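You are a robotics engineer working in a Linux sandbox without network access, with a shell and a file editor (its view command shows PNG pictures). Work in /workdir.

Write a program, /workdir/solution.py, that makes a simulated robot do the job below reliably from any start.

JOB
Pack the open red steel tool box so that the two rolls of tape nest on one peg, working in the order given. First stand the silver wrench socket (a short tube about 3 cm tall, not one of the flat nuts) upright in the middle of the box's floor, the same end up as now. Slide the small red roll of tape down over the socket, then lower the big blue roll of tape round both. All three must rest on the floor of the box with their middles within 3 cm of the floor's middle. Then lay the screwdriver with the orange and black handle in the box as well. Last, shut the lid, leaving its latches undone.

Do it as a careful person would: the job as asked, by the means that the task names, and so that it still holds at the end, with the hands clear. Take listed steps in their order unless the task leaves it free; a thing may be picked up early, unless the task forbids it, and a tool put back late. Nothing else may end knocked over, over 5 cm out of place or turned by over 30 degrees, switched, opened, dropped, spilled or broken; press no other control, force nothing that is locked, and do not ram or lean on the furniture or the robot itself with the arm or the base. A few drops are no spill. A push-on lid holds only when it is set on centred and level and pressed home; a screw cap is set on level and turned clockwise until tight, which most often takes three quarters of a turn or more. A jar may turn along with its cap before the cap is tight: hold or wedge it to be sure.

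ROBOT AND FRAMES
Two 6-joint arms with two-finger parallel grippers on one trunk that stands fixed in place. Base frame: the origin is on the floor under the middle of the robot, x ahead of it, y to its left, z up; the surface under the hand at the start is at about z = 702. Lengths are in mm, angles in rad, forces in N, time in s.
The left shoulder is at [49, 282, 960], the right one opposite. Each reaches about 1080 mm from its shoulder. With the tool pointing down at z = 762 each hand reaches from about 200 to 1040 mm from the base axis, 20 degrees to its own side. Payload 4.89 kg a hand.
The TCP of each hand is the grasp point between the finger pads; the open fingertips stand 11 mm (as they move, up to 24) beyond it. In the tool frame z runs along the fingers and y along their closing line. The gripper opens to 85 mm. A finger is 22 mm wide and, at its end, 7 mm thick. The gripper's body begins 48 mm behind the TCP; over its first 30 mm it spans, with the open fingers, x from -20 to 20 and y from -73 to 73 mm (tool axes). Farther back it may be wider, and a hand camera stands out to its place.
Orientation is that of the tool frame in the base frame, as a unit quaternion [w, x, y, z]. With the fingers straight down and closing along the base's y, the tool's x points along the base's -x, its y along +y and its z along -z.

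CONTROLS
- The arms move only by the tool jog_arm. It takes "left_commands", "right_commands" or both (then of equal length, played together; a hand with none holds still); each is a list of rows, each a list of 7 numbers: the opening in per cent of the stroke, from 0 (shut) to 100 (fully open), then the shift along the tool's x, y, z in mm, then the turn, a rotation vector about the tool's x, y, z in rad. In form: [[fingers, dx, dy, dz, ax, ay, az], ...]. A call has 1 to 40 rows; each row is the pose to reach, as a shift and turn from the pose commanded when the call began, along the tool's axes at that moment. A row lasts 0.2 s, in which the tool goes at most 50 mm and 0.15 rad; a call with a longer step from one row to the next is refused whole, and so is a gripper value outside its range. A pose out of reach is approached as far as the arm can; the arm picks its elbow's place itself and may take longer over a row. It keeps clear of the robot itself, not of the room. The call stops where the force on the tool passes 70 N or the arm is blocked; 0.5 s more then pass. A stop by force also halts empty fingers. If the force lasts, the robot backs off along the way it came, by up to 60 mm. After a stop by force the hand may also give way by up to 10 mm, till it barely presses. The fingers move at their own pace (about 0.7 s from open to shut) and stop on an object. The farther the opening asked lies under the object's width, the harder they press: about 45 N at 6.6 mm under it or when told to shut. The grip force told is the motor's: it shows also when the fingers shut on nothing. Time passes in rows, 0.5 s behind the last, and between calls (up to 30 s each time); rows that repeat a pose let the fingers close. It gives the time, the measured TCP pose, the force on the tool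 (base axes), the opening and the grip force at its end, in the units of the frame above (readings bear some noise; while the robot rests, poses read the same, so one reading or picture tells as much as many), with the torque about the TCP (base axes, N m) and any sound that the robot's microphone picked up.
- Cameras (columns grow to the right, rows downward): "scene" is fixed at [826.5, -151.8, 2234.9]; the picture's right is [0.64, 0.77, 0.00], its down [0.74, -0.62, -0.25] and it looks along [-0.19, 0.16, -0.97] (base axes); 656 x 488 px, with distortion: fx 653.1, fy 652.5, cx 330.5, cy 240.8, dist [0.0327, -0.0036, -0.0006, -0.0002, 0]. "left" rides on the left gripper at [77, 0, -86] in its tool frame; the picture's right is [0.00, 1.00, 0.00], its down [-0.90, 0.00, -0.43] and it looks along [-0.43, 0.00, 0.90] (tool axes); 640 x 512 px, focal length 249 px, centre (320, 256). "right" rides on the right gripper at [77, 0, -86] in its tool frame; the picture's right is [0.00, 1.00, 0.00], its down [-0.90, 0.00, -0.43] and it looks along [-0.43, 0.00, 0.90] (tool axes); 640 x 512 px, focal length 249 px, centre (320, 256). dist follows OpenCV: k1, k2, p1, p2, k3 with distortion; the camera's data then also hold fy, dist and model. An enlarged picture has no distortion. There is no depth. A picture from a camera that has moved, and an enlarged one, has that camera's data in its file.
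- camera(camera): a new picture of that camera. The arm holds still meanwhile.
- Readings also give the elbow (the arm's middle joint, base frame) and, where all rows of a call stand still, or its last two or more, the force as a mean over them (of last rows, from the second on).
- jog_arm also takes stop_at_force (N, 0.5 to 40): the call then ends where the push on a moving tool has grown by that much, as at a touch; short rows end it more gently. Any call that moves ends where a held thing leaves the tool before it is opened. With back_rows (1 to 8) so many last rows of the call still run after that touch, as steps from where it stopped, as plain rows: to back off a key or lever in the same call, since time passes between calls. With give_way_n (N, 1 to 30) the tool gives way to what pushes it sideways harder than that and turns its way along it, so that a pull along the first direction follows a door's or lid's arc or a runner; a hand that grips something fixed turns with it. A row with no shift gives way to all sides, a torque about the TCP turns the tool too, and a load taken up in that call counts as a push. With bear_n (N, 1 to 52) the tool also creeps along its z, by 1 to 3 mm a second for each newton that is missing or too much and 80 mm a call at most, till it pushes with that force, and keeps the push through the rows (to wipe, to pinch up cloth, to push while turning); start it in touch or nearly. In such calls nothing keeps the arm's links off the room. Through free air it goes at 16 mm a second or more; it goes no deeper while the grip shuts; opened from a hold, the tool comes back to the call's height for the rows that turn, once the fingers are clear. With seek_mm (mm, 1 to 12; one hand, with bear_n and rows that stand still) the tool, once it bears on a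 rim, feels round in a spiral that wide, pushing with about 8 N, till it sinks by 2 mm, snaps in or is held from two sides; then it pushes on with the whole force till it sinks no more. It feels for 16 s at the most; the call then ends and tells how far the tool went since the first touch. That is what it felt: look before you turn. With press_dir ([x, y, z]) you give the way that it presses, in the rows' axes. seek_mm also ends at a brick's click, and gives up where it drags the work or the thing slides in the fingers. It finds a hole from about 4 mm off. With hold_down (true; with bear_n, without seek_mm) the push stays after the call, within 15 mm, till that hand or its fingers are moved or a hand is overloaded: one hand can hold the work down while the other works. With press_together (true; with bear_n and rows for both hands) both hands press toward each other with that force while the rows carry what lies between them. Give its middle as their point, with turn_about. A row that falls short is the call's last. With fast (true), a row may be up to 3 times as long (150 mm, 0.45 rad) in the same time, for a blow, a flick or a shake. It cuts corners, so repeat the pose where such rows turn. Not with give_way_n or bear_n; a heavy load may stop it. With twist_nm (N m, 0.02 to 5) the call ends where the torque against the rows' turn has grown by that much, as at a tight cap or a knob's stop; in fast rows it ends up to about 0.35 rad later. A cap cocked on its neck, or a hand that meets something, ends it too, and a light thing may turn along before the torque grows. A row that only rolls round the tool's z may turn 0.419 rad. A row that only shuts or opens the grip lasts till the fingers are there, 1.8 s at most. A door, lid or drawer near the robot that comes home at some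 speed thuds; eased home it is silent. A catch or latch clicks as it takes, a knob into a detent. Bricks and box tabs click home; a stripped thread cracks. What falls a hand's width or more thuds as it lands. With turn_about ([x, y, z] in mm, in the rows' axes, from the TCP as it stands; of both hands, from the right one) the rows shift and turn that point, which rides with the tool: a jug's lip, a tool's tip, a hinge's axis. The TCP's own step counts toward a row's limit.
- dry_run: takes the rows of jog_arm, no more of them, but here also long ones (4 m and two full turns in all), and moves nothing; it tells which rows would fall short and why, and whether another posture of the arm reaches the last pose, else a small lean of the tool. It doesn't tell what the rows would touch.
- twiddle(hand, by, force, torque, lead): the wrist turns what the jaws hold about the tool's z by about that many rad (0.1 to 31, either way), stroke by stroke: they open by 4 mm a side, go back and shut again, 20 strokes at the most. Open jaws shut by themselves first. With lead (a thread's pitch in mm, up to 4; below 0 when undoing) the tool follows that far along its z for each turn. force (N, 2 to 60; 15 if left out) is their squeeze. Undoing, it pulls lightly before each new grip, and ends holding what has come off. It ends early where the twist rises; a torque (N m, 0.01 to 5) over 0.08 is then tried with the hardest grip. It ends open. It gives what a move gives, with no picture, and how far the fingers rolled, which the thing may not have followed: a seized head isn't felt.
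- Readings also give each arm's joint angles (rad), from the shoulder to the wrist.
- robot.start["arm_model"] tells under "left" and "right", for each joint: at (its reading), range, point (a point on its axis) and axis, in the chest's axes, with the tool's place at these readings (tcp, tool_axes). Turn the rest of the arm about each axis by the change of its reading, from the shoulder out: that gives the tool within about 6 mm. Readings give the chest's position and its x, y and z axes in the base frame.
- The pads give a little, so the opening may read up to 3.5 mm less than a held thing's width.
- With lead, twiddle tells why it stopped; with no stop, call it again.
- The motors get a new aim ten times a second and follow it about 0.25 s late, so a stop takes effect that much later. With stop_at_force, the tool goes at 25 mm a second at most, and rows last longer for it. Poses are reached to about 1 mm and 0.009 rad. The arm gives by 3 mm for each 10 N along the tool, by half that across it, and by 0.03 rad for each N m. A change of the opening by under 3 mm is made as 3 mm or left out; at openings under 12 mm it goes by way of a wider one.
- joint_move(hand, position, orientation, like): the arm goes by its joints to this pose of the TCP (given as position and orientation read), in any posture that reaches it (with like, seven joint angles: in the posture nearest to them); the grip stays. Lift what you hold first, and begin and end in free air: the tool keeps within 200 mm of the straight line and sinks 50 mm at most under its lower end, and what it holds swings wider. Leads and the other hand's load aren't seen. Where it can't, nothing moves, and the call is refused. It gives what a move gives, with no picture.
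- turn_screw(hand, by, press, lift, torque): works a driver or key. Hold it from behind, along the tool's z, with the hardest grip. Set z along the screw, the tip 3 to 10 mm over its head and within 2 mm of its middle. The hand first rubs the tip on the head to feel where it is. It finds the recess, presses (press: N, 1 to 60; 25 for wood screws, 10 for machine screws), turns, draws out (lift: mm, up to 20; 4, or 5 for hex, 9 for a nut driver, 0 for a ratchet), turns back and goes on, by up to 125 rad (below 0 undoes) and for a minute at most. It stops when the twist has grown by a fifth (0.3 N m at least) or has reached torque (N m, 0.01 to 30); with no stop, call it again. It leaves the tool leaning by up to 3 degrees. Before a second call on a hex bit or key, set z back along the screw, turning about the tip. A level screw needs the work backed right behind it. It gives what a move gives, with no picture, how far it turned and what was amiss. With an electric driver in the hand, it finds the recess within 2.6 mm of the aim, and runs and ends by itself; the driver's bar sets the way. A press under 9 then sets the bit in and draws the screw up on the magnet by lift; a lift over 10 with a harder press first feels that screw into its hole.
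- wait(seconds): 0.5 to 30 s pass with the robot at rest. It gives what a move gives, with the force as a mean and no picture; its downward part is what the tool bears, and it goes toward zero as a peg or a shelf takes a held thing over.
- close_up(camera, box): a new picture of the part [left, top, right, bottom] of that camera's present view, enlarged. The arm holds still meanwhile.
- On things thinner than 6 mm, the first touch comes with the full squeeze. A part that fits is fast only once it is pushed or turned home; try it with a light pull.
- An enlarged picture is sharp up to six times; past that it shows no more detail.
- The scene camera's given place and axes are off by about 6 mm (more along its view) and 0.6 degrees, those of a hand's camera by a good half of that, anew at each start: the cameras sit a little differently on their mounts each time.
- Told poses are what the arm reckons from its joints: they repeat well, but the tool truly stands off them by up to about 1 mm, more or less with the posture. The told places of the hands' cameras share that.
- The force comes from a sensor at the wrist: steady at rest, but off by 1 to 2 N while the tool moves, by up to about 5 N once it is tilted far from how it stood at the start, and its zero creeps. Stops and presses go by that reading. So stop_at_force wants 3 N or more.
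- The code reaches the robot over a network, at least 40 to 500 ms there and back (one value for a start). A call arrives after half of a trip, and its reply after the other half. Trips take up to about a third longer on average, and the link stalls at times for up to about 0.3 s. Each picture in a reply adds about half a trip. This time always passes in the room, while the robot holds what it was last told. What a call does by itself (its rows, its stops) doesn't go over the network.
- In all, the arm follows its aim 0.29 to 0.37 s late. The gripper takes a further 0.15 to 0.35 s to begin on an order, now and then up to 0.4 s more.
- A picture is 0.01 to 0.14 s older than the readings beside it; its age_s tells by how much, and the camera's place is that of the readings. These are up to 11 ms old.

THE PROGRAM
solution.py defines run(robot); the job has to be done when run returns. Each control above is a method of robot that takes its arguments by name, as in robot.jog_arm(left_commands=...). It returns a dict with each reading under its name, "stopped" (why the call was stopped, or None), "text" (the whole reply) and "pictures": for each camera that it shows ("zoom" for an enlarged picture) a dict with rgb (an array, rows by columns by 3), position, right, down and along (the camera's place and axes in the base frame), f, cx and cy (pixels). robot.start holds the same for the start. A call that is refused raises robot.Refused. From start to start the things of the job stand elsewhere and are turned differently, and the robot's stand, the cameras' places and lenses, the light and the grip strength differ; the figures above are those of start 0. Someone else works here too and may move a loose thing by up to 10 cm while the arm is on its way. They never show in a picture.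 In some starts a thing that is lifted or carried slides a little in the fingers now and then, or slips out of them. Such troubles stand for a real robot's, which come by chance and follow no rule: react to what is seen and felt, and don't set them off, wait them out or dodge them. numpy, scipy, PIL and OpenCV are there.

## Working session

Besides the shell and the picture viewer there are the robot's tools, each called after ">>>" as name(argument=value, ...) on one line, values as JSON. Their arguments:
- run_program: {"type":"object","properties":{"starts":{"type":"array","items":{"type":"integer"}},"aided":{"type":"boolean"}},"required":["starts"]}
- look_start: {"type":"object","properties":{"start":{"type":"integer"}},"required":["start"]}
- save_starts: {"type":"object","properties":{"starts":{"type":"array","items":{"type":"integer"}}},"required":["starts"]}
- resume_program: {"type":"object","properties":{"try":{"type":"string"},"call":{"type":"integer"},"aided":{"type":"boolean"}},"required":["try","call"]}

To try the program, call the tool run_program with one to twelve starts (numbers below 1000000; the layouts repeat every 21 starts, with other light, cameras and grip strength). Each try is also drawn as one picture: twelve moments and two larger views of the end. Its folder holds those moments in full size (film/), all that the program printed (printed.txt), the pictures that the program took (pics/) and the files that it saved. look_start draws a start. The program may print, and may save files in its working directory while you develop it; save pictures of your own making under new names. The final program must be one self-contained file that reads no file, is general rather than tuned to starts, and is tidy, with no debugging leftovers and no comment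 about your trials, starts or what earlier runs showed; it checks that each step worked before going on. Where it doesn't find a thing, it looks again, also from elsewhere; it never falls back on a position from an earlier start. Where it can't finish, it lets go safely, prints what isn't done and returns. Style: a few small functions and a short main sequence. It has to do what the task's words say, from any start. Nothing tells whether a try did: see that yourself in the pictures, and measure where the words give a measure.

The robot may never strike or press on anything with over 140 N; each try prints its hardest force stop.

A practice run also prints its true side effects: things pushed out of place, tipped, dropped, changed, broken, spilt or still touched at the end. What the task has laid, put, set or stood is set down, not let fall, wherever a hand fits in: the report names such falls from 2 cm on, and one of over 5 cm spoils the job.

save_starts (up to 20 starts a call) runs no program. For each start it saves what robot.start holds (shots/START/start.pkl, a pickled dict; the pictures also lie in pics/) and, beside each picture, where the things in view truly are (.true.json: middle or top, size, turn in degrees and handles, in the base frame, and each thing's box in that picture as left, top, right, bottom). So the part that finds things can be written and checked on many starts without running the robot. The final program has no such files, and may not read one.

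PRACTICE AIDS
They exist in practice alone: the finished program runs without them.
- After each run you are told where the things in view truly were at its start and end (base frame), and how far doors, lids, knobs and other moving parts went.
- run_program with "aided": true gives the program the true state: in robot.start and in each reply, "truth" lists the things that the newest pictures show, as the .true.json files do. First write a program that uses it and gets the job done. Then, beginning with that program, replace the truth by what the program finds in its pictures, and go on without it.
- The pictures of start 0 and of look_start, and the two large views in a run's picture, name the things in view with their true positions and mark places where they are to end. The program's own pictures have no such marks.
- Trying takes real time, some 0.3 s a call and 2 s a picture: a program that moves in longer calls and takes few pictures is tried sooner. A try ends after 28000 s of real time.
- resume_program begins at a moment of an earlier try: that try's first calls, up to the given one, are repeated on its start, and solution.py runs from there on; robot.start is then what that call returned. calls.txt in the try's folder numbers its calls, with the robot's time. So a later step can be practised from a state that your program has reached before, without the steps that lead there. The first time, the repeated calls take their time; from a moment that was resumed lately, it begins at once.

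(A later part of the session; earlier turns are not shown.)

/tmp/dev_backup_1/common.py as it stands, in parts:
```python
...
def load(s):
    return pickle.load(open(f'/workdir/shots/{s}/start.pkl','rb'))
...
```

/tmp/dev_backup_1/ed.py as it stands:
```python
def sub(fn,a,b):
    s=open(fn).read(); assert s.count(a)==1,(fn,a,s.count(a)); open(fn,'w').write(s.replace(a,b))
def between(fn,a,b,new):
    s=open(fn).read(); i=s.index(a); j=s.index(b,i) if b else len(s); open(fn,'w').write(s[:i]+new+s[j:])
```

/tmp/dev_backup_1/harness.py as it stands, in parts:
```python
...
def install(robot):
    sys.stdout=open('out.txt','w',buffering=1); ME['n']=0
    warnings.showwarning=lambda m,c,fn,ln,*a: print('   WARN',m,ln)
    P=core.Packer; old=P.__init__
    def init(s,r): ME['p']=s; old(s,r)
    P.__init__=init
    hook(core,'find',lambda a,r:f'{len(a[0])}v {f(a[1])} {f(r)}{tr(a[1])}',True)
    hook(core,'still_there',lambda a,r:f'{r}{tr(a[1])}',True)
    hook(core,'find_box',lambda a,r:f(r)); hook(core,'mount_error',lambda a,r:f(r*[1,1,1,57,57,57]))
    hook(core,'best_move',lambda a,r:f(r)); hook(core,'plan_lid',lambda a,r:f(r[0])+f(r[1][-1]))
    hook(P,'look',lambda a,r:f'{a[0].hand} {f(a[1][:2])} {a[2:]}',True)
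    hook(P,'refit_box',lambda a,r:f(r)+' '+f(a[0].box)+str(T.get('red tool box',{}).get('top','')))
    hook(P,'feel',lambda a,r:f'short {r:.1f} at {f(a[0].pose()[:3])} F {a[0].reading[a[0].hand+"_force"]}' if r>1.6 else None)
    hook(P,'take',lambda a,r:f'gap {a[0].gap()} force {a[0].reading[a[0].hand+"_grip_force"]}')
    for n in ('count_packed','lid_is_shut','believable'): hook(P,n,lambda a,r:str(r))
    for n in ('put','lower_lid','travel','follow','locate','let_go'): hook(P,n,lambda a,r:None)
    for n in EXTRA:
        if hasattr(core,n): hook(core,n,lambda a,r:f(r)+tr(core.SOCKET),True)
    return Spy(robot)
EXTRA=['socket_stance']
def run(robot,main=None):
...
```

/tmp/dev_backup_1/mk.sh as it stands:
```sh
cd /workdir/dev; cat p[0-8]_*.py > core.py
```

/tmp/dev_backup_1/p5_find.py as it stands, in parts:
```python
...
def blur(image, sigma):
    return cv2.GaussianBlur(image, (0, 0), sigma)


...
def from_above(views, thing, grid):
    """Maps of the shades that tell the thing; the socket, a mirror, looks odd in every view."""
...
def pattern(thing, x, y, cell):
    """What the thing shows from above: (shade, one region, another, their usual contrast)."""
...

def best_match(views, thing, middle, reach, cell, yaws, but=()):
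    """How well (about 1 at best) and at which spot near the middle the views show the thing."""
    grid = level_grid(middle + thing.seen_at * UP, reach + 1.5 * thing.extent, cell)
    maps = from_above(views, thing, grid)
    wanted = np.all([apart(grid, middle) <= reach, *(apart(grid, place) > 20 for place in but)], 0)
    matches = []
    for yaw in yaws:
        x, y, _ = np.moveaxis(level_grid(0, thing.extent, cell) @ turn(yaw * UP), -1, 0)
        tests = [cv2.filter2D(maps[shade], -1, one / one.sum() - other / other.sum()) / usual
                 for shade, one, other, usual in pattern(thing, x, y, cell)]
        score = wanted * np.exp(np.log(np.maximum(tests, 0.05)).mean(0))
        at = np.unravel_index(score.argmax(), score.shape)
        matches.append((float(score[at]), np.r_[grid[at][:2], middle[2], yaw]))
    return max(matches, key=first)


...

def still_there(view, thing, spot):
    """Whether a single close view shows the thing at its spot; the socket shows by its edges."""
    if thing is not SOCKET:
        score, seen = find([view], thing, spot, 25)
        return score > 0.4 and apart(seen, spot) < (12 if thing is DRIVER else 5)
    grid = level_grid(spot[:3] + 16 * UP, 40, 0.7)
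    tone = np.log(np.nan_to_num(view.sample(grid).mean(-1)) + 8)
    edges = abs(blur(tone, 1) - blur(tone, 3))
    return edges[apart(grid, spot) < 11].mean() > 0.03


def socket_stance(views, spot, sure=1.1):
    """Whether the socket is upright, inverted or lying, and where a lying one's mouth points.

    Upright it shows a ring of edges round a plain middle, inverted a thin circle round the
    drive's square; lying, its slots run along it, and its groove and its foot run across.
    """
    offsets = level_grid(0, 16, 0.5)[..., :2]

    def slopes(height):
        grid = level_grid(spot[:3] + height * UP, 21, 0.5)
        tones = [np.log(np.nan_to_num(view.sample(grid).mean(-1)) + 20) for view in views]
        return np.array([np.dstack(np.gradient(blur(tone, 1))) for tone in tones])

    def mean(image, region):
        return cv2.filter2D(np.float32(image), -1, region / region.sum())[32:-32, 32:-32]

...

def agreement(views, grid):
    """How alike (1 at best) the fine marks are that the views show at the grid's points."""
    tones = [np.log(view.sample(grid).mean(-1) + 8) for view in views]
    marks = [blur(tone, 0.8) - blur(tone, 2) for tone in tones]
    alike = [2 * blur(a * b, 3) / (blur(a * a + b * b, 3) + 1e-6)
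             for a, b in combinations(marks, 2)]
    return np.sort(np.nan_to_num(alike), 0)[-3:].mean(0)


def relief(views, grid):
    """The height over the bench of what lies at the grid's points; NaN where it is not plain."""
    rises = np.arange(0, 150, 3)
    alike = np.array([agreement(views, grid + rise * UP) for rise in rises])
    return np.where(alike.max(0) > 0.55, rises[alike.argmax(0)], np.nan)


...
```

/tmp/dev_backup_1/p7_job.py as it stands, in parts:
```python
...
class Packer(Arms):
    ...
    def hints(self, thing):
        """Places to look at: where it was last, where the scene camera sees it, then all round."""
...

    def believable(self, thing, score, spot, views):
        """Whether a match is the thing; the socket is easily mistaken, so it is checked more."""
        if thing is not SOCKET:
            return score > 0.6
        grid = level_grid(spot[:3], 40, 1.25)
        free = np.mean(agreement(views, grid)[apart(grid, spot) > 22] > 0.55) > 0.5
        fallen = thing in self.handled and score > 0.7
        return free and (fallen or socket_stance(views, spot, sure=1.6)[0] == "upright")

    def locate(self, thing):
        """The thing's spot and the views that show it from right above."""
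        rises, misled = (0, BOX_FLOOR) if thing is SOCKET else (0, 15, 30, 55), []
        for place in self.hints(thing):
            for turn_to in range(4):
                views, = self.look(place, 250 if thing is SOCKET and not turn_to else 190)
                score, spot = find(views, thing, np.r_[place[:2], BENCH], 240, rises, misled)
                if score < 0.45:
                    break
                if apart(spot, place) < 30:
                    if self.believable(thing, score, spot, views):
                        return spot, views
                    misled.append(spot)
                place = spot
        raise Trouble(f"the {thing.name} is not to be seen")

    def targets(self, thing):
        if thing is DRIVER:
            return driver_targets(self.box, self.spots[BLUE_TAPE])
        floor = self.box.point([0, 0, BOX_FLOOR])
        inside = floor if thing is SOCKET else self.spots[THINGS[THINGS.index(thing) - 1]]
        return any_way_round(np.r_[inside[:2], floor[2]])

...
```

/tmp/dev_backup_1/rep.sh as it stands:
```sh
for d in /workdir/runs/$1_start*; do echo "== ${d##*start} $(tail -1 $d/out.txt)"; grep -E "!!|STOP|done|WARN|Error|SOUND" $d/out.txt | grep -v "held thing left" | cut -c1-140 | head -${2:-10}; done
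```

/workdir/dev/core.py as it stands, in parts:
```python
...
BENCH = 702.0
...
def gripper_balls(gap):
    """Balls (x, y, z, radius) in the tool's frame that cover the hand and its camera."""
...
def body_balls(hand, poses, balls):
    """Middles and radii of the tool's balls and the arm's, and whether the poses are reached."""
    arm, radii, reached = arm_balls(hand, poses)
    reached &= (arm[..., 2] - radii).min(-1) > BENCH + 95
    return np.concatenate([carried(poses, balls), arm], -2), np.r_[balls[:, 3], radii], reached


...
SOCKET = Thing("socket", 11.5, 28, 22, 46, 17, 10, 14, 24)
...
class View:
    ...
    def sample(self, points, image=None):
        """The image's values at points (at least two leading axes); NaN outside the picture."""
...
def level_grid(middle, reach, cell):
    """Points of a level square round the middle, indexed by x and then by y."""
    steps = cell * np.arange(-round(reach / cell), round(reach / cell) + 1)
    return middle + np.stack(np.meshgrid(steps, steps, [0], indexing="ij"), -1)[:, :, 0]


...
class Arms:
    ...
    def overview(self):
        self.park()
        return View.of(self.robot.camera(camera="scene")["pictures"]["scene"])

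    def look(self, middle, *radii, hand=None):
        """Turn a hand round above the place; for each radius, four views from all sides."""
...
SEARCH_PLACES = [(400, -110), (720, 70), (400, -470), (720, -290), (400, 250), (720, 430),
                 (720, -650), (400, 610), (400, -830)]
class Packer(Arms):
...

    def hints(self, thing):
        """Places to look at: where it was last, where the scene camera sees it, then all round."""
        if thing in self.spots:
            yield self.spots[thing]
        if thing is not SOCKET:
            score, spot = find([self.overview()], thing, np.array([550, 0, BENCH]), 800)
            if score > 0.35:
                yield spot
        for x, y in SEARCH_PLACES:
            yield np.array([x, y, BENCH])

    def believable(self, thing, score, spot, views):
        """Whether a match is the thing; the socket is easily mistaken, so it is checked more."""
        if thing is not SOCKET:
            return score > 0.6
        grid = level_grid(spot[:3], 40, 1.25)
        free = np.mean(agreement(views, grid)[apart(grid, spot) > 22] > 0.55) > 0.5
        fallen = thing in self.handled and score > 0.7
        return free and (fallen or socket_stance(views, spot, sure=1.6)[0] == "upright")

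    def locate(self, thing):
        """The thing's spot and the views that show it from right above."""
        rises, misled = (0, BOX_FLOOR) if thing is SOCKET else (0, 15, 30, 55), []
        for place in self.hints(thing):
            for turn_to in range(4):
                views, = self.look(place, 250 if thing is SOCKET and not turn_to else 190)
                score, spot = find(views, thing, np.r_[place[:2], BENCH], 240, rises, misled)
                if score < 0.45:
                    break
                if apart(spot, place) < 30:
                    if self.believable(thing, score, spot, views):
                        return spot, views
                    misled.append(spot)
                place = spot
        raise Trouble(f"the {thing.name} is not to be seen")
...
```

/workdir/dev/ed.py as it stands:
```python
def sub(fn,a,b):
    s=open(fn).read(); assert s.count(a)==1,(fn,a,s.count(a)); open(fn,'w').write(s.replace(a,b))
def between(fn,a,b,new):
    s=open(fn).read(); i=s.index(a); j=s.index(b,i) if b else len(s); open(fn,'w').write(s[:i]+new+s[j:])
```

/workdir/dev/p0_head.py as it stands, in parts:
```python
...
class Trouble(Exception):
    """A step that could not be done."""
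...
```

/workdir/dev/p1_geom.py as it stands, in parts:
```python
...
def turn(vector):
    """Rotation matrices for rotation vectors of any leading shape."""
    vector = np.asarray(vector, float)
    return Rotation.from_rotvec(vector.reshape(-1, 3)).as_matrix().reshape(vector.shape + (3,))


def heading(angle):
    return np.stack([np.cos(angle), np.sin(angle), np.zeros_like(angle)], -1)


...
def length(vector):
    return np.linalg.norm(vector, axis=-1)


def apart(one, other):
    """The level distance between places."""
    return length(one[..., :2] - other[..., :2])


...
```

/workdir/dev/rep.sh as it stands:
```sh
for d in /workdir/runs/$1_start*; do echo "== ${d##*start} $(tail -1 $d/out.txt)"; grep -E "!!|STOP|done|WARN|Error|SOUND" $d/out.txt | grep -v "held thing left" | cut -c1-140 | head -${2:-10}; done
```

```bash
cd /workdir/dev && python - <<'E'
from ed import *
between('p5_find.py','def best_match(','def still_there(','''def matches(views, thing, middle, reach, cell, yaws=(0,), count=1):
    """For each yaw the best few spots near the middle, each with a score (about 1 at best)."""
    grid = level_grid(middle + thing.seen_at * UP, reach + 1.5 * thing.extent, cell)
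    maps = from_above(views, thing, grid)
    for yaw in yaws:
        x, y, _ = np.moveaxis(level_grid(0, thing.extent, cell) @ turn(yaw * UP), -1, 0)
        tests = [cv2.filter2D(maps[shade], -1, one / one.sum() - other / other.sum()) / usual
                 for shade, one, other, usual in pattern(thing, x, y, cell)]
        score = (apart(grid, middle) <= reach) * np.exp(np.log(np.maximum(tests, 0.05)).mean(0))
        for _ in range(count):
            at = np.unravel_index(score.argmax(), score.shape)
            yield float(score[at]), np.r_[grid[at][:2], middle[2], yaw]
            score = score * (apart(grid, grid[at]) > 20)


def find(views, thing, middle, reach, rises=(0,)):
    """The score and the spot of the thing: first roughly, then finely in place and height."""
    def best(middle, rises, *search):
        return max((match for rise in rises
                    for match in matches(views, thing, middle[:3] + rise * UP, *search)), key=first)

    turns = np.radians(np.arange(0, 360, 10) if thing is DRIVER else [0])
    score, spot = best(middle, rises, reach, 3 if thing is DRIVER else 1.5, turns)
    if thing is SOCKET:
        return best(spot, (0,), 4, 1)
    for step in (6, 2, 1):
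        turns = spot[3] + np.radians([0, -0.7 * step, 0.7 * step] if thing is DRIVER else [0])
        score, spot = best(spot, (0, -step, step) if len(rises) > 1 else (0,), 6, 0.5, turns)
    return score, spot


''')
between('p5_find.py','def socket_stance(','def agreement(','''def slopes(views, spot, height):
    """How the brightness slopes in each view, round a point at that height over the spot."""
    grid = level_grid(spot[:3] + height * UP, 21, 0.5)
    tones = [np.log(np.nan_to_num(view.sample(grid).mean(-1)) + 20) for view in views]
    return np.array([np.dstack(np.gradient(blur(tone, 1))) for tone in tones])


def mean_over(image, region):
    """The image's mean in the region, wherever that lies wholly inside it."""
    margin = len(region) // 2
    return cv2.filter2D(np.float32(image), -1, region / region.sum())[margin:-margin, margin:-margin]


def ring_edges(slope, inner, outer):
    """How strong the edges are in each quarter of a ring."""
    offsets = level_grid(0, 16, 0.5)[..., :2]
    ring = (length(offsets) >= inner) & (length(offsets) < outer)
    edges = np.median(length(slope), 0) + 1e-4
    return np.array([mean_over(edges, ring & (offsets * signs >= 0).all(-1))
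                     for signs in product((-1, 1), repeat=2)])


def uprightness(views, spot):
    """An upright socket shows a ring of edges round a plain middle."""
    slope = slopes(views, spot, 19)
    return 0.7 * (ring_edges(slope, 7, 10.5).min(0) / ring_edges(slope, 0, 6).mean(0)).max()


def socket_stance(views, spot, sure=1.1):
    """Upright, lying or inverted; inverted, it shows a thin circle round the drive's square."""
    slope = slopes(views, spot, SOCKET.height)
    beside = np.maximum(ring_edges(slope, 7, 8), ring_edges(slope, 11, 15)).mean(0)
    scores = {"upright": uprightness(views, spot), "lying": sure,
              "inverted": (ring_edges(slope, 8.7, 9.9).min(0) / beside).max()}
    return max(scores, key=scores.get)


def mouth_yaw(views, spot):
    """Where a lying socket's mouth points: its slots run along it, its groove and foot across."""
    slope, offsets = slopes(views, spot, 19), level_grid(0, 16, 0.5)[..., :2]

    def fit(yaw):
        along, across = heading(np.array([yaw, yaw + np.pi / 2]))[:, :2]
        u, v = offsets @ along, abs(offsets @ across)
        crosswise = (abs(slope @ along) - abs(slope @ across)).mean(0)
        lines = ((abs(u + 3.2) < 0.8) | (abs(u + 13.5) < 1)) & (v < 6)
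        slots = (abs(u - 6) < 7) & (v < 11)
        return (2 * mean_over(crosswise, lines) - 3 * mean_over(crosswise, slots)).max()

    return max(np.radians(np.arange(0, 360, 4)), key=fit)


''')
sub('p5_find.py','def relief(views, grid):','''def find_socket(views, middle, reach, but, fallen):
    """The score and the spot of the socket; other small things look as odd, so more is asked.

    It has to look upright, or if it may have fallen, very odd and with bare floor round it.
    """
    def judged(score, spot):
        grid = level_grid(spot[:3], 40, 1.25)
        lies = (fallen and score > 0.7
                and np.mean(agreement(views, grid)[apart(grid, spot) > 22] > 0.55) > 0.5)
        return max(np.sqrt(score * uprightness(views, spot)) / 1.8, score * lies), spot

    score, spot = max((judged(score, spot) for rise in (0, BOX_FLOOR) for score, spot
                       in matches(views, SOCKET, middle + rise * UP, reach, 1.5, count=8)
                       if all(apart(spot, place) > 20 for place in but)), key=first)
    return score, find(views, SOCKET, spot, 2)[1]


def relief(views, grid):''')
between('p7_job.py','    def believable(','    def targets(','''    def locate(self, thing):
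        """The thing's spot and the views that show it from right above."""
        misled = []
        for place in self.hints(thing):
            for radius in (250 if thing is SOCKET else 190, 190, 190, 190):
                place = np.r_[place[:2], BENCH]
                views, = self.look(place, radius)
                if thing is SOCKET:
                    score, spot = find_socket(views, place, 240, misled, thing in self.handled)
                else:
                    score, spot = find(views, thing, place, 240, (0, 15, 30, 55))
                near = apart(spot, place) < 30
                if near and score > 0.6:
                    return spot, views
                if near or score < 0.35:
                    misled += [spot] * near
                    break
                place = spot
        raise Trouble(f"the {thing.name} is not to be seen")

''')
E
grep -n "socket_stance\|best_match" p*.py
```

```text
p5_find.py:129:def socket_stance(views, spot, sure=1.1):
p7_job.py:151:            stance, spot[3] = socket_stance(views, spot)
p7_job.py:189:            return apart(spot, floor) < 14 and socket_stance(views, spot, sure=2)[0] == "upright"
```

```bash
cd /workdir/dev && python - <<'E'
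from ed import *
sub('p5_find.py','max(np.sqrt(score * uprightness(views, spot)) / 1.8, score * lies), spot','score * max(uprightness(views, spot) / 2, lies), spot')
between('p7_job.py','    def hints(','    def targets(','''    def hints(self, thing):
        """Places to look at: where it was last, where the scene camera sees it, then all round."""
        if thing in self.spots:
            yield self.spots[thing]
        if thing is not SOCKET:
            score, spot = find([self.overview()], thing, np.array([550, 0, BENCH]), 800)
            if score > 0.35:
                yield spot
        for x, y in SEARCH_PLACES:
            yield np.array([x, y, BENCH])
        for x, y in SEARCH_PLACES:
            yield np.array([x - 140, y - 170, BENCH])

    def locate(self, thing):
        """The thing's spot and the views that show it from right above."""
        misled = []
        for place in self.hints(thing):
            for radius in (250 if thing is SOCKET else 190, 190, 190, 190):
                place = np.r_[place[:2], BENCH]
                views, = self.look(place, radius)
                if thing is SOCKET:
                    score, spot = find_socket(views, place, 240, misled, thing in self.handled)
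                else:
                    score, spot = find(views, thing, place, 240, (0, 15, 30, 55))
                if apart(spot, place) < 30:
                    if score > 0.6:
                        return spot, views
                    misled.append(spot)
                if score < (0.2 if thing is SOCKET else 0.45):
                    break
                place = spot
        raise Trouble(f"the {thing.name} is not to be seen")

''')
sub('p7_job.py','''            stance, spot[3] = socket_stance(views, spot)
''','''            stance, spot[3] = socket_stance(views, spot), mouth_yaw(views, spot)
''')
sub('p7_job.py','socket_stance(views, spot, sure=2)[0] ==','socket_stance(views, spot, sure=2) ==')
sub('harness.py',"('count_packed','lid_is_shut','believable')","('count_packed','lid_is_shut')")
sub('harness.py',"EXTRA=['socket_stance']","EXTRA=['socket_stance','find_socket','mouth_yaw']")
E
sh mk.sh; cat > t_rank2.py <<'E'
import pickle,glob,time
from core import *
from multiprocessing import Pool
def job(fn):
    L=pickle.load(open(fn,'rb')); res=[]; seen=set()
    for e in L:
        if e['tag']=='find' and e['args'][1].name=='socket' and len(e['args'][0])==4 and e['args'][3]==240:
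            t=e['truth'].get('socket')
            views,_,mid=e['args'][:3]; tc=np.array(t['centre']); d=round(float(apart(tc,mid)))
            if d//10 in seen: continue
            seen.add(d//10); t0=time.time()
            s,sp=find_socket(views,mid[:3],240,[],False)
            res.append(f"{fn.split('/')[2][-7:]} d={d} s={s:.2f} err={apart(sp,tc):.1f}")
    return res
if __name__=='__main__':
    with Pool(2) as p:
        for r in p.map(job,sorted(glob.glob('../runs/01[36]_*/log.pkl'))): print(' | '.join(r))
E
time python t_rank2.py
```

```text
start43 d=149 s=2.35 err=1.4 | start43 d=1 s=3.61 err=0.7
start44 d=159 s=0.79 err=1.8 | start44 d=2 s=1.51 err=1.0
start45 d=50 s=3.18 err=1.4 | start45 d=1 s=3.03 err=1.1
start46 d=92 s=0.57 err=1.1 | start46 d=0 s=2.07 err=0.0 | start46 d=55 s=2.86 err=1.3
start47 d=91 s=1.19 err=1.5 | start47 d=3 s=1.88 err=1.1
start49 d=127 s=2.38 err=3.4 | start49 d=3 s=3.73 err=1.6 | start49 d=81 s=3.80 err=2.9
start51 d=68 s=2.43 err=0.0 | start51 d=0 s=2.66 err=1.5
start52 d=152 s=0.54 err=0.7 | start52 d=1 s=0.86 err=1.1
start42 d=83 s=3.91 err=1.1 | start42 d=1 s=3.42 err=1.1
start46 d=116 s=0.62 err=2.1 | start46 d=2 s=2.14 err=0.5
start48 d=199 s=0.48 err=1.1 | start48 d=2 s=2.52 err=1.0 | start48 d=84 s=3.15 err=2.1
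start50 d=200 s=0.25 err=1.4 | start50 d=323 s=0.26 err=175.0 | start50 d=330 s=0.25 err=205.1 | start50 d=562 s=0.17 err=605.4 | start50 d=421 s=0.14 err=402.9 | start50 d=403 s=0.21 err=510.6 | start50 d=511 s=0.24 err=506.8 | start50 d=255 s=0.24 err=254.5 | start50 d=459 s=0.13 err=436.5 | start50 d=594 s=0.09 err=594.8 | start50 d=583 s=0.13 err=627.4 | start50 d=524 s=0.18 err=607.0 | start50 d=824 s=0.18 err=774.6 | start50 d=605 s=0.16 err=685.6 | start50 d=764 s=0.19 err=713.4 | start50 d=713 s=0.19 err=728.6 | start50 d=876 s=0.31 err=864.9 | start50 d=865 s=0.30 err=865.4 | start50 d=886 s=0.27 err=866.7 | start50 d=489 s=0.22 err=506.3
start53 d=96 s=2.29 err=0.5 | start53 d=1 s=2.58 err=0.7
start54 d=157 s=0.80 err=2.5 | start54 d=2 s=1.90 err=2.1
start55 d=126 s=2.69 err=1.6 | start55 d=2 s=3.27 err=1.5 | start55 d=92 s=1.44 err=0.1
start56 d=199 s=0.92 err=0.7
start57 d=131 s=1.11 err=1.0 | start57 d=1 s=2.32 err=0.5
start58 d=284 s=0.13 err=234.9 | start58 d=192 s=0.17 err=259.6 | start58 d=189 s=0.16 err=259.2 | start58 d=77 s=1.94 err=2.2 | start58 d=130 s=3.32 err=1.6 | start58 d=2 s=2.49 err=2.1
real	0m33.374s
user	0m58.274s
sys	0m3.167s
```

>>> run_program(starts=[50,56,59,60,61,62], aided=true)

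```text
start 50: the program ran to its end; ended at 811 s after 404 calls; force stops 0; side effects: none; picture: runs/017_start50/film.png
truly, at the start (base frame, mm): socket middle [262.0, -255.0, 716.0], turned 19.0 degrees; red tool box top [739.0, 189.0, 705.0], turned -91.0 degrees; insulating tape middle [346.0, -95.0, 711.0], turned 165.0 degrees; masking tape middle [451.0, -433.0, 714.0], turned -107.0 degrees; cross screwdriver middle [334.0, 25.0, 717.0], turned 6.0 degrees; tool box lid middle [905.0, 186.0, 896.0], turned to 100.0 degrees (shut 0.0, open 100.0); crimper anvil middle [574.0, 276.0, 819.0], slid to -0.0 (shut 0.0, open 11.0); right tool box latch middle [592.0, 53.0, 752.0], turned to 60.0 degrees (shut 0.0, open 60.0); crimper jaws middle [538.0, 272.0, 728.0], turned to -0.0 degrees (shut 0.0, open 6.0); rubber mallet middle [444.0, 247.0, 732.0], turned -127.0 degrees; left tool box latch middle [599.0, 332.0, 754.0], turned to 55.3 degrees (shut 0.0, open 60.0); corner bead crimper middle [554.0, 416.0, 746.0], turned -84.0 degrees; red tool box middle [739.0, 189.0, 740.0], turned -91.0 degrees; spark plugs carton middle [615.0, -125.0, 729.0], turned -99.0 degrees
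truly, at the end (base frame, mm): cross screwdriver middle [696.0, 254.0, 720.0], turned -121.0 degrees; tool box lid middle [738.0, 189.0, 799.0], turned to -0.0 degrees (shut 0.0, open 100.0); fuel bottle cap middle [650.0, -700.0, 886.0], turned -90.0 degrees
truly, parts that move: tool box lid turns from 0 (shut) to 100 (open) degrees: 100 at the start, -0 to 100 on the way, -0 at the end; crimper anvil slides from 0 (shut) to 11 (open) mm: -0 at the start, -0 to -0 on the way, -0 at the end; right tool box latch turns from 0 (shut) to 60 (open) degrees: 60 at the start, 60 to 60 on the way, 60 at the end; crimper jaws turns from 0 (shut) to 6 (open) degrees: -0 at the start, -0 to -0 on the way, -0 at the end; left tool box latch turns from 0 (shut) to 60 (open) degrees: 55.3 at the start, 55.3 to 55.5 on the way, 55.5 at the end; white hub carton right flap turns from -90 (shut) to 176 (open) degrees: 175 at the start, 175 to 175 on the way, 175 at the end; green brake pad box lid turns from 0 (shut) to 150 (open) degrees: -0 at the start, -0 to -0 on the way, -0 at the end; blue brake pad box lid turns from 0 (shut) to 150 (open) degrees: -0 at the start, -0 to -0 on the way, -0 at the end

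start 56: the program ran to its end; ended at 738 s after 308 calls; force stops 0; side effects: none; picture: runs/017_start56/film.png
truly, at the start (base frame, mm): socket middle [222.0, -198.0, 716.0], turned 6.0 degrees; red tool box top [689.0, 190.0, 705.0], turned -91.0 degrees; insulating tape middle [307.0, -49.0, 711.0], turned -11.0 degrees; masking tape middle [612.0, -310.0, 714.0], turned -177.0 degrees; cross screwdriver middle [384.0, 26.0, 717.0], turned 5.0 degrees; tool box lid middle [855.0, 186.0, 896.0], turned to 100.0 degrees (shut 0.0, open 100.0); crimper anvil middle [524.0, 276.0, 819.0], slid to -0.0 (shut 0.0, open 11.0); left tool box latch middle [549.0, 333.0, 754.0], turned to 55.3 degrees (shut 0.0, open 60.0); crimper jaws middle [488.0, 272.0, 728.0], turned to -0.0 degrees (shut 0.0, open 6.0); rubber mallet middle [394.0, 247.0, 732.0], turned -127.0 degrees; corner bead crimper middle [504.0, 416.0, 746.0], turned -84.0 degrees; red tool box middle [689.0, 190.0, 740.0], turned -91.0 degrees; spark plugs carton middle [565.0, -125.0, 729.0], turned -99.0 degrees; right tool box latch middle [542.0, 53.0, 752.0], turned to 60.0 degrees (shut 0.0, open 60.0); blue brake pad box lid middle [583.0, 537.0, 756.0], turned to -0.0 degrees (shut 0.0, open 150.0)
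truly, at the end (base frame, mm): cross screwdriver middle [647.0, 254.0, 720.0], turned -122.0 degrees; tool box lid middle [688.0, 189.0, 799.0], turned to -0.0 degrees (shut 0.0, open 100.0); fuel bottle cap middle [600.0, -700.0, 886.0], turned -90.0 degrees
truly, parts that move: tool box lid turns from 0 (shut) to 100 (open) degrees: 100 at the start, -0 to 100 on the way, -0 at the end; crimper anvil slides from 0 (shut) to 11 (open) mm: -0 at the start, -0 to -0 on the way, -0 at the end; left tool box latch turns from 0 (shut) to 60 (open) degrees: 55.3 at the start, 55.3 to 55.5 on the way, 55.5 at the end; crimper jaws turns from 0 (shut) to 6 (open) degrees: -0 at the start, -0 to -0 on the way, -0 at the end; right tool box latch turns from 0 (shut) to 60 (open) degrees: 60 at the start, 60 to 60 on the way, 60 at the end; blue brake pad box lid turns from 0 (shut) to 150 (open) degrees: -0 at the start, -0 to -0 on the way, -0 at the end; white hub carton right flap turns from -90 (shut) to 176 (open) degrees: 175 at the start, 175 to 175 on the way, 175 at the end; parts scale tare button slides from 0 (shut) to 2 (open) mm: -0 at the start, -0 to -0 on the way, -0 at the end

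start 59: the program ran to its end; ended at 469 s after 232 calls; force stops 0; side effects: none; picture: runs/017_start59/film.png
truly, at the start (base frame, mm): socket middle [309.0, -162.0, 716.0], turned -41.0 degrees; red tool box top [739.0, 189.0, 705.0], turned -91.0 degrees; insulating tape middle [470.0, -115.0, 711.0], turned 98.0 degrees; masking tape middle [410.0, -327.0, 714.0], turned -13.0 degrees; cross screwdriver middle [293.0, -18.0, 717.0], turned 55.0 degrees; tool box lid middle [905.0, 186.0, 896.0], turned to 100.0 degrees (shut 0.0, open 100.0); crimper anvil middle [574.0, 276.0, 819.0], slid to -0.0 (shut 0.0, open 11.0); spark plugs carton middle [615.0, -125.0, 729.0], turned -99.0 degrees; right tool box latch middle [592.0, 53.0, 752.0], turned to 60.0 degrees (shut 0.0, open 60.0); crimper jaws middle [538.0, 272.0, 728.0], turned to -0.0 degrees (shut 0.0, open 6.0); left tool box latch middle [599.0, 332.0, 754.0], turned to 55.3 degrees (shut 0.0, open 60.0); rubber mallet middle [444.0, 247.0, 732.0], turned -127.0 degrees; corner bead crimper middle [554.0, 416.0, 746.0], turned -84.0 degrees; red tool box middle [739.0, 189.0, 740.0], turned -91.0 degrees
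truly, at the end (base frame, mm): cross screwdriver middle [693.0, 126.0, 720.0], turned 119.0 degrees; tool box lid middle [738.0, 189.0, 799.0], turned to -0.0 degrees (shut 0.0, open 100.0); fuel bottle cap middle [650.0, -700.0, 886.0], turned -90.0 degrees
truly, parts that move: tool box lid turns from 0 (shut) to 100 (open) degrees: 100 at the start, -0 to 100 on the way, -0 at the end; crimper anvil slides from 0 (shut) to 11 (open) mm: -0 at the start, -0 to -0 on the way, -0 at the end; right tool box latch turns from 0 (shut) to 60 (open) degrees: 60 at the start, 60 to 60 on the way, 60 at the end; crimper jaws turns from 0 (shut) to 6 (open) degrees: -0 at the start, -0 to -0 on the way, -0 at the end; left tool box latch turns from 0 (shut) to 60 (open) degrees: 55.3 at the start, 55.3 to 55.5 on the way, 55.5 at the end; white hub carton right flap turns from -90 (shut) to 176 (open) degrees: 175 at the start, 175 to 175 on the way, 175 at the end; green brake pad box lid turns from 0 (shut) to 150 (open) degrees: -0 at the start, -0 to -0 on the way, -0 at the end; blue brake pad box lid turns from 0 (shut) to 150 (open) degrees: -0 at the start, -0 to -0 on the way, -0 at the end

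start 60: the program ran to its end; ended at 588 s after 236 calls; force stops 0; side effects: none; picture: runs/017_start60/film.png
truly, at the start (base frame, mm): socket middle [478.0, -101.0, 716.0], turned 72.0 degrees; red tool box top [789.0, 139.0, 705.0], turned -91.0 degrees; insulating tape middle [400.0, -391.0, 711.0], turned -19.0 degrees; masking tape middle [398.0, -223.0, 714.0], turned -70.0 degrees; cross screwdriver middle [523.0, -250.0, 717.0], turned 78.0 degrees; tool box lid middle [955.0, 135.0, 896.0], turned to 100.0 degrees (shut 0.0, open 100.0); crimper anvil middle [624.0, 226.0, 819.0], slid to -0.0 (shut 0.0, open 11.0); spark plugs carton middle [665.0, -175.0, 729.0], turned -99.0 degrees
truly, at the end (base frame, mm): cross screwdriver middle [741.0, 75.0, 720.0], turned 120.0 degrees; tool box lid middle [788.0, 139.0, 799.0], turned to -0.0 degrees (shut 0.0, open 100.0); fuel bottle cap middle [700.0, -750.0, 886.0], turned -90.0 degrees
truly, parts that move: tool box lid turns from 0 (shut) to 100 (open) degrees: 100 at the start, -0 to 100 on the way, -0 at the end; crimper anvil slides from 0 (shut) to 11 (open) mm: -0 at the start, -0 to -0 on the way, -0 at the end; right tool box latch turns from 0 (shut) to 60 (open) degrees: 60 at the start, 60 to 60 on the way, 60 at the end; crimper jaws turns from 0 (shut) to 6 (open) degrees: -0 at the start, -0 to -0 on the way, -0 at the end; left tool box latch turns from 0 (shut) to 60 (open) degrees: 55.3 at the start, 55.3 to 55.5 on the way, 55.3 at the end; white hub carton right flap turns from -90 (shut) to 176 (open) degrees: 175 at the start, 175 to 175 on the way, 175 at the end; green brake pad box lid turns from 0 (shut) to 150 (open) degrees: -0 at the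 start, -0 to -0 on the way, -0 at the end; blue brake pad box lid turns from 0 (shut) to 150 (open) degrees: -0 at the start, -0 to -0 on the way, -0 at the end

start 61: the program ran to its end; ended at 543 s after 235 calls; force stops 0; side effects: none; picture: runs/017_start61/film.png
truly, at the start (base frame, mm): socket middle [513.0, -26.0, 716.0], turned 94.0 degrees; red tool box top [739.0, 190.0, 705.0], turned -91.0 degrees; insulating tape middle [384.0, -265.0, 711.0], turned 140.0 degrees; masking tape middle [607.0, -399.0, 714.0], turned -100.0 degrees; cross screwdriver middle [268.0, 88.0, 717.0], turned -89.0 degrees; tool box lid middle [905.0, 186.0, 896.0], turned to 100.0 degrees (shut 0.0, open 100.0); crimper anvil middle [574.0, 276.0, 819.0], slid to -0.0 (shut 0.0, open 11.0); spark plugs carton middle [615.0, -125.0, 729.0], turned -99.0 degrees; left tool box latch middle [599.0, 333.0, 754.0], turned to 55.3 degrees (shut 0.0, open 60.0); rubber mallet middle [444.0, 247.0, 732.0], turned -127.0 degrees; crimper jaws middle [538.0, 272.0, 728.0], turned to -0.0 degrees (shut 0.0, open 6.0); corner bead crimper middle [554.0, 416.0, 746.0], turned -84.0 degrees; right tool box latch middle [592.0, 53.0, 752.0], turned to 60.0 degrees (shut 0.0, open 60.0); red tool box middle [739.0, 190.0, 740.0], turned -91.0 degrees
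truly, at the end (base frame, mm): insulating tape middle [740.0, 192.0, 714.0], turned -176.0 degrees; tool box lid middle [738.0, 189.0, 799.0], turned to -0.0 degrees (shut 0.0, open 100.0); fuel bottle cap middle [650.0, -700.0, 886.0], turned -90.0 degrees
truly, parts that move: tool box lid turns from 0 (shut) to 100 (open) degrees: 100 at the start, -0 to 100 on the way, -0 at the end; crimper anvil slides from 0 (shut) to 11 (open) mm: -0 at the start, -0 to -0 on the way, -0 at the end; left tool box latch turns from 0 (shut) to 60 (open) degrees: 55.3 at the start, 55.3 to 55.5 on the way, 55.5 at the end; crimper jaws turns from 0 (shut) to 6 (open) degrees: -0 at the start, -0 to -0 on the way, -0 at the end; right tool box latch turns from 0 (shut) to 60 (open) degrees: 60 at the start, 60 to 60 on the way, 60 at the end; white hub carton right flap turns from -90 (shut) to 176 (open) degrees: 175 at the start, 175 to 175 on the way, 175 at the end; green brake pad box lid turns from 0 (shut) to 150 (open) degrees: -0 at the start, -0 to -0 on the way, -0 at the end; parts scale tare button slides from 0 (shut) to 2 (open) mm: -0 at the start, -0 to -0 on the way, -0 at the end

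start 62: the program ran to its end; ended at 565 s after 256 calls; force stops 0; side effects: socket tipped; picture: runs/017_start62/film.png
truly, at the start (base frame, mm): socket middle [443.0, -37.0, 716.0], turned -14.0 degrees; red tool box top [689.0, 240.0, 705.0], turned -91.0 degrees; insulating tape middle [407.0, -317.0, 711.0], turned -72.0 degrees; masking tape middle [281.0, -177.0, 714.0], turned 166.0 degrees; cross screwdriver middle [346.0, 44.0, 717.0], turned -4.0 degrees; tool box lid middle [855.0, 236.0, 896.0], turned to 100.0 degrees (shut 0.0, open 100.0); crimper anvil middle [524.0, 326.0, 819.0], slid to -0.0 (shut 0.0, open 11.0); left tool box latch middle [549.0, 383.0, 754.0], turned to 55.3 degrees (shut 0.0, open 60.0); rubber mallet middle [394.0, 297.0, 732.0], turned -127.0 degrees; crimper jaws middle [488.0, 322.0, 728.0], turned to -0.0 degrees (shut 0.0, open 6.0); right tool box latch middle [542.0, 103.0, 752.0], turned to 60.0 degrees (shut 0.0, open 60.0)
truly, at the end (base frame, mm): socket middle [770.0, 218.0, 715.0], turned -124.0 degrees; red tool box top [689.0, 240.0, 705.0], turned -91.0 degrees; insulating tape middle [407.0, -317.0, 711.0], turned -72.0 degrees; masking tape middle [281.0, -177.0, 714.0], turned 166.0 degrees; cross screwdriver middle [346.0, 44.0, 717.0], turned -4.0 degrees; tool box lid middle [855.0, 236.0, 896.0], turned to 100.0 degrees (shut 0.0, open 100.0); fuel bottle cap middle [600.0, -650.0, 886.0], turned -90.0 degrees
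truly, parts that move: tool box lid turns from 0 (shut) to 100 (open) degrees: 100 at the start, 100 to 100 on the way, 100 at the end; crimper anvil slides from 0 (shut) to 11 (open) mm: -0 at the start, -0 to 7.3 on the way, -0 at the end; left tool box latch turns from 0 (shut) to 60 (open) degrees: 55.3 at the start, 55.3 to 55.3 on the way, 55.3 at the end; crimper jaws turns from 0 (shut) to 6 (open) degrees: -0 at the start, -0 to 3.7 on the way, -0 at the end; right tool box latch turns from 0 (shut) to 60 (open) degrees: 60 at the start, 60 to 60 on the way, 60 at the end; white hub carton right flap turns from -90 (shut) to 176 (open) degrees: 175 at the start, 175 to 175 on the way, 175 at the end
```

```bash
cd /workdir/dev && sh rep.sh 017; cut -c1-200 ../runs/017_start62/out.txt | sed -n 7,70p
```

```text
== 50 cpu 57 calls 404
   SOUND heard: thud 472.9
   !! follow: Mishap('a thing slipped out of the fingers') pose [345.6 -94.9 882.1 -0.79 0.00 -0.01] gap 51.2 t=472.9
   SOUND heard: thud 788.6
done: the box is packed and shut
== 56 cpu 45 calls 308
   SOUND heard: thud 346.7
   !! follow: Mishap('a thing slipped out of the fingers') pose [613.2 -357.5 882.2 0.01 -0.00 0.00] gap 0.0 t=346.7
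   !! follow: Mishap('a thing slipped out of the fingers') pose [611.8 -354.7 882.6 -0.00 0.00 -0.01] gap 0.0 t=437.4
done: the box is packed and shut
== 59 cpu 36 calls 232
   SOUND heard: thud 447.1
done: the box is packed and shut
== 60 cpu 36 calls 236
   SOUND heard: thud 557.4
done: the box is packed and shut
== 61 cpu 36 calls 235
   SOUND heard: thud 518.6
done: the box is packed and shut
== 62 cpu 39 calls 256
   !! follow: Mishap('a thing slipped out of the fingers') pose [689.7 239.8 790.6 -0.26 -0.00 -0.00] gap 0.0 t=161.8
   !! take: Trouble('the socket could not be gripped') pose [760.9 223.0 738.2 -0.70 -0.00 -0.61] gap 46.2 t=241.4
   !! take: Trouble('the socket could not be gripped') pose [761.9 224.1 738.3 -0.70 0.00 -0.62] gap 46.2 t=304.0
   SOUND heard: click 367.2
   !! take: Trouble('the socket could not be gripped') pose [761.2 223.8 739.0 -0.63 0.00 -0.61] gap 46.2 t=367.2
   !! take: Trouble('the socket could not be gripped') pose [761.1 225.0 738.5 -0.70 0.00 -0.62] gap 46.2 t=431.0
   !! take: Trouble('the socket could not be gripped') pose [760.5 225.9 737.4 -0.69 -0.00 -0.61] gap 46.2 t=494.5
   SOUND heard: click 556.8
   !! take: Trouble('the socket could not be gripped') pose [760.7 223.3 739.1 -0.63 0.01 -0.61] gap 46.2 t=556.8
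not done: pack the socket, pack the red tape, pack the blue tape, pack the screwdriver, shut the lid (the socket could not be gripped)
    95 #40 refit_box 127.11 Box([689.6 239.4 702.0] -1.2 100.4)[689.0, 240.0, 705.0]
   114 #49 look left [400.0 -110.0] (250,)
   114 #49 find 4v socket (1.03 [442.5 -36.5 702.0 0.00]) TRUE [443.0, -37.0, 716.0] tilt 0 yaw -14.0
   114 #49 find_socket (1.89 [442.5 -36.5 702.0 0.00]) TRUE [443.0, -37.0, 716.0] tilt 0 yaw -14.0
   131 #58 look left [442.5 -36.5] (190,)
   131 #58 find 4v socket (1.07 [442.5 -38.0 702.0 0.00]) TRUE [443.0, -37.0, 716.0] tilt 0 yaw -14.0
   131 #58 find_socket (2.38 [442.5 -38.0 702.0 0.00]) TRUE [443.0, -37.0, 716.0] tilt 0 yaw -14.0
   131 #58 best_move Move(socket left grip [442.5 -38.0 732.8 -0.52 -0.00 0.00] rel [689.6 239.4 735.8 -0.26 -0.00 0.00])
   146 #62 still_there True TRUE [443.0, -37.0, 716.0] tilt 0 yaw -14.0
   152 #64 take gap 23.1 force 35.2
   STOP stopped in row 20 (left hand): the held thing left the tool; the commanded pose is now the measured one
   !! follow: Mishap('a thing slipped out of the fingers') pose [689.7 239.8 790.6 -0.26 -0.00 -0.00] gap 0.0 t=161.8
trying again: a thing slipped out of the fingers
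   187 #82 look left [689.6 239.4] (600, 190)
   187 #82 refit_box 127.90 Box([689.9 239.1 702.0] -1.3 100.4)[689.0, 240.0, 705.0]
   187 #82 find 4v socket (0.13 [707.4 278.1 705.0 0.00]) TRUE [770.0, 218.0, 715.0] tilt 90 yaw -124.0
   187 #82 find 4v red tape (0.07 [697.9 268.1 705.0 0.00]) TRUE [407.0, -317.0, 711.0] tilt 0 yaw -72.0
   187 #82 count_packed 0
   204 #91 look left [689.5 239.7] (250,)
   204 #91 find 4v socket (0.88 [769.0 217.2 705.0 0.00]) TRUE [770.0, 218.0, 715.0] tilt 90 yaw -124.0
   204 #91 find_socket (0.84 [769.0 217.2 705.0 0.00]) TRUE [770.0, 218.0, 715.0] tilt 90 yaw -124.0
   222 #100 look left [769.0 217.2] (190,)
   222 #100 find 4v socket (0.91 [769.0 217.2 705.0 0.00]) TRUE [770.0, 218.0, 715.0] tilt 90 yaw -124.0
   222 #100 find_socket (0.88 [769.0 217.2 705.0 0.00]) TRUE [770.0, 218.0, 715.0] tilt 90 yaw -124.0
   222 #100 socket_stance lying TRUE [770.0, 218.0, 715.0] tilt 90 yaw -124.0
   222 #100 mouth_yaw 2.44 TRUE [770.0, 218.0, 715.0] tilt 90 yaw -124.0
   222 #100 best_move Move(socket left grip [760.5 224.4 733.3 5.59 0.00 -0.61] rel [395.1 -110.6 727.1 -0.79 -0.00 0.96])
   237 #104 still_there True TRUE [770.0, 218.0, 715.0] tilt 90 yaw -124.0
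   241 #105 feel short 5.1 at [760.9 223.0 738.2] F [-1.9, 0.5, -3.2]
   !! take: Trouble('the socket could not be gripped') pose [760.9 223.0 738.2 -0.70 -0.00 -0.61] gap 46.2 t=241.4
trying again: the socket could not be gripped
   266 #120 look left [689.9 239.1] (600, 190)
   266 #120 refit_box 126.76 Box([689.9 239.9 702.0] -1.3 100.5)[689.0, 240.0, 705.0]
   266 #120 find 4v socket (0.07 [674.9 254.4 705.0 0.00]) TRUE [770.0, 218.0, 715.0] tilt 90 yaw -124.0
   266 #120 find 4v red tape (0.07 [697.9 268.4 705.0 0.00]) TRUE [407.0, -317.0, 711.0] tilt 0 yaw -72.0
   266 #120 count_packed 0
   283 #129 look left [760.9 223.0] (250,)
   283 #129 find 4v socket (0.92 [769.4 217.0 705.0 0.00]) TRUE [770.0, 218.0, 715.0] tilt 90 yaw -124.0
   283 #129 find_socket (0.88 [769.4 217.0 705.0 0.00]) TRUE [770.0, 218.0, 715.0] tilt 90 yaw -124.0
   283 #129 socket_stance lying TRUE [770.0, 218.0, 715.0] tilt 90 yaw -124.0
   283 #129 mouth_yaw 2.44 TRUE [770.0, 218.0, 715.0] tilt 90 yaw -124.0
   283 #129 best_move Move(socket left grip [760.9 224.2 733.3 5.59 0.00 -0.61] rel [395.1 -110.6 727.1 -0.79 -0.00 0.96])
   300 #133 still_there True TRUE [770.0, 218.0, 715.0] tilt 90 yaw -124.0
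   304 #134 feel short 5.1 at [761.9 224.1 738.3] F [-2.5, 0.4, -2.8]
   !! take: Trouble('the socket could not be gripped') pose [761.9 224.1 738.3 -0.70 0.00 -0.62] gap 46.2 t=304.0
trying again: the socket could not be gripped
   330 #150 look left [689.9 239.9] (600, 190)
   330 #150 refit_box 127.87 Box([689.6 239.0 702.0] -1.2 100.5)[689.0, 240.0, 705.0]
   330 #150 find 4v socket (0.09 [708.1 278.0 705.0 0.00]) TRUE [770.0, 218.0, 715.0] tilt 90 yaw -124.0
   330 #150 find 4v red tape (0.07 [697.6 268.5 705.0 0.00]) TRUE [407.0, -317.0, 711.0] tilt 0 yaw -72.0
   330 #150 count_packed 0
   347 #159 look left [761.9 224.1] (250,)
   347 #159 find 4v socket (0.92 [769.4 217.1 705.0 0.00]) TRUE [770.0, 218.0, 715.0] tilt 90 yaw -124.0
   347 #159 find_socket (0.89 [769.4 217.1 705.0 0.00]) TRUE [770.0, 218.0, 715.0] tilt 90 yaw -124.0
   347 #159 socket_stance lying TRUE [770.0, 218.0, 715.0] tilt 90 yaw -124.0
   347 #159 mouth_yaw 2.51 TRUE [770.0, 218.0, 715.0] tilt 90 yaw -124.0
   347 #159 best_move Move(socket left grip [760.4 223.6 733.3 5.65 0.00 -0.61] rel [395.1 -110.6 727.1 -0.79 -0.00 0.96])
   363 #163 still_there True TRUE [770.0, 218.0, 715.0] tilt 90 yaw -124.0
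   SOUND heard: click 367.2
   367 #164 feel short 5.8 at [761.2 223.8 739.0] F [-2.1, 0.1, -3.0]
   !! take: Trouble('the socket could not be gripped') pose [761.2 223.8 739.0 -0.63 0.00 -0.61] gap 46.2 t=367.2
trying again: the socket could not be gripped
   393 #180 look left [689.6 239.0] (600, 190)
   393 #180 refit_box 129.44 Box([689.3 239.5 702.0] -1.3 100.6)[689.0, 240.0, 705.0]
```

View /workdir/runs/017_start62/film.png

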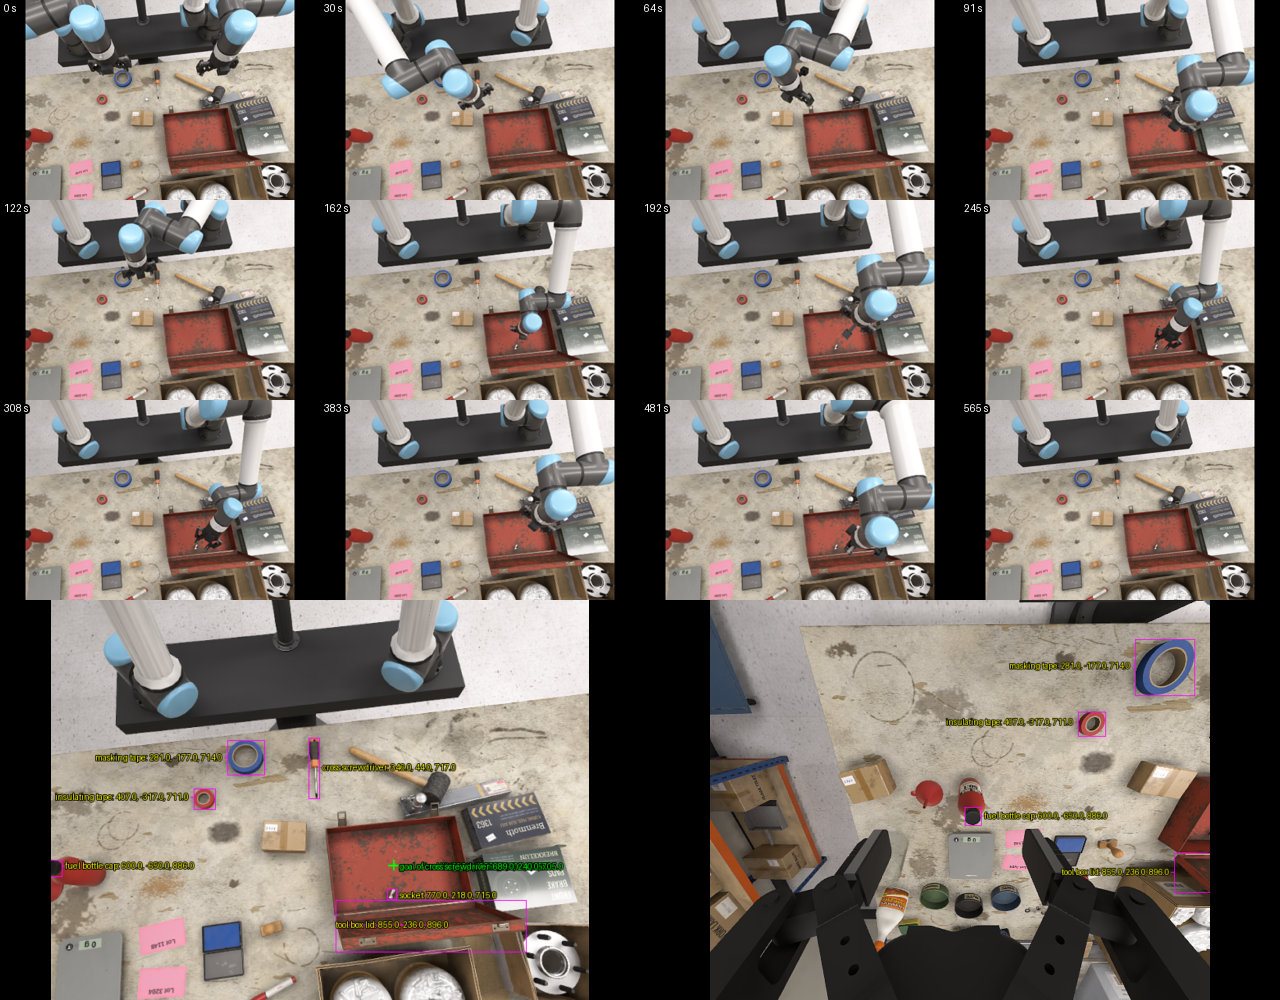

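```bash
cd /workdir/dev && python - <<'E'
from core import *
pose=np.array([760.9,223,738.2,-0.70,0,-0.61])
m,r,ok=body_balls('left',pose,gripper_balls(46))
anv=np.array([524,326,819.])
d=length(m-anv)-r; k=d.argsort()[:4]
print(k,len(gripper_balls(46)),m[k].round(),r[k],d[k].round(), (m[:,2]-r)[len(gripper_balls(46)):].min())
E
```

```text
[28 31 29 32] 28 [[546. 307. 881.]
 [564. 353. 891.]
 [581. 309. 898.]
 [562. 403. 891.]] [43. 46. 43. 46.] [25. 41. 56. 66.] 837.7794088092229
```

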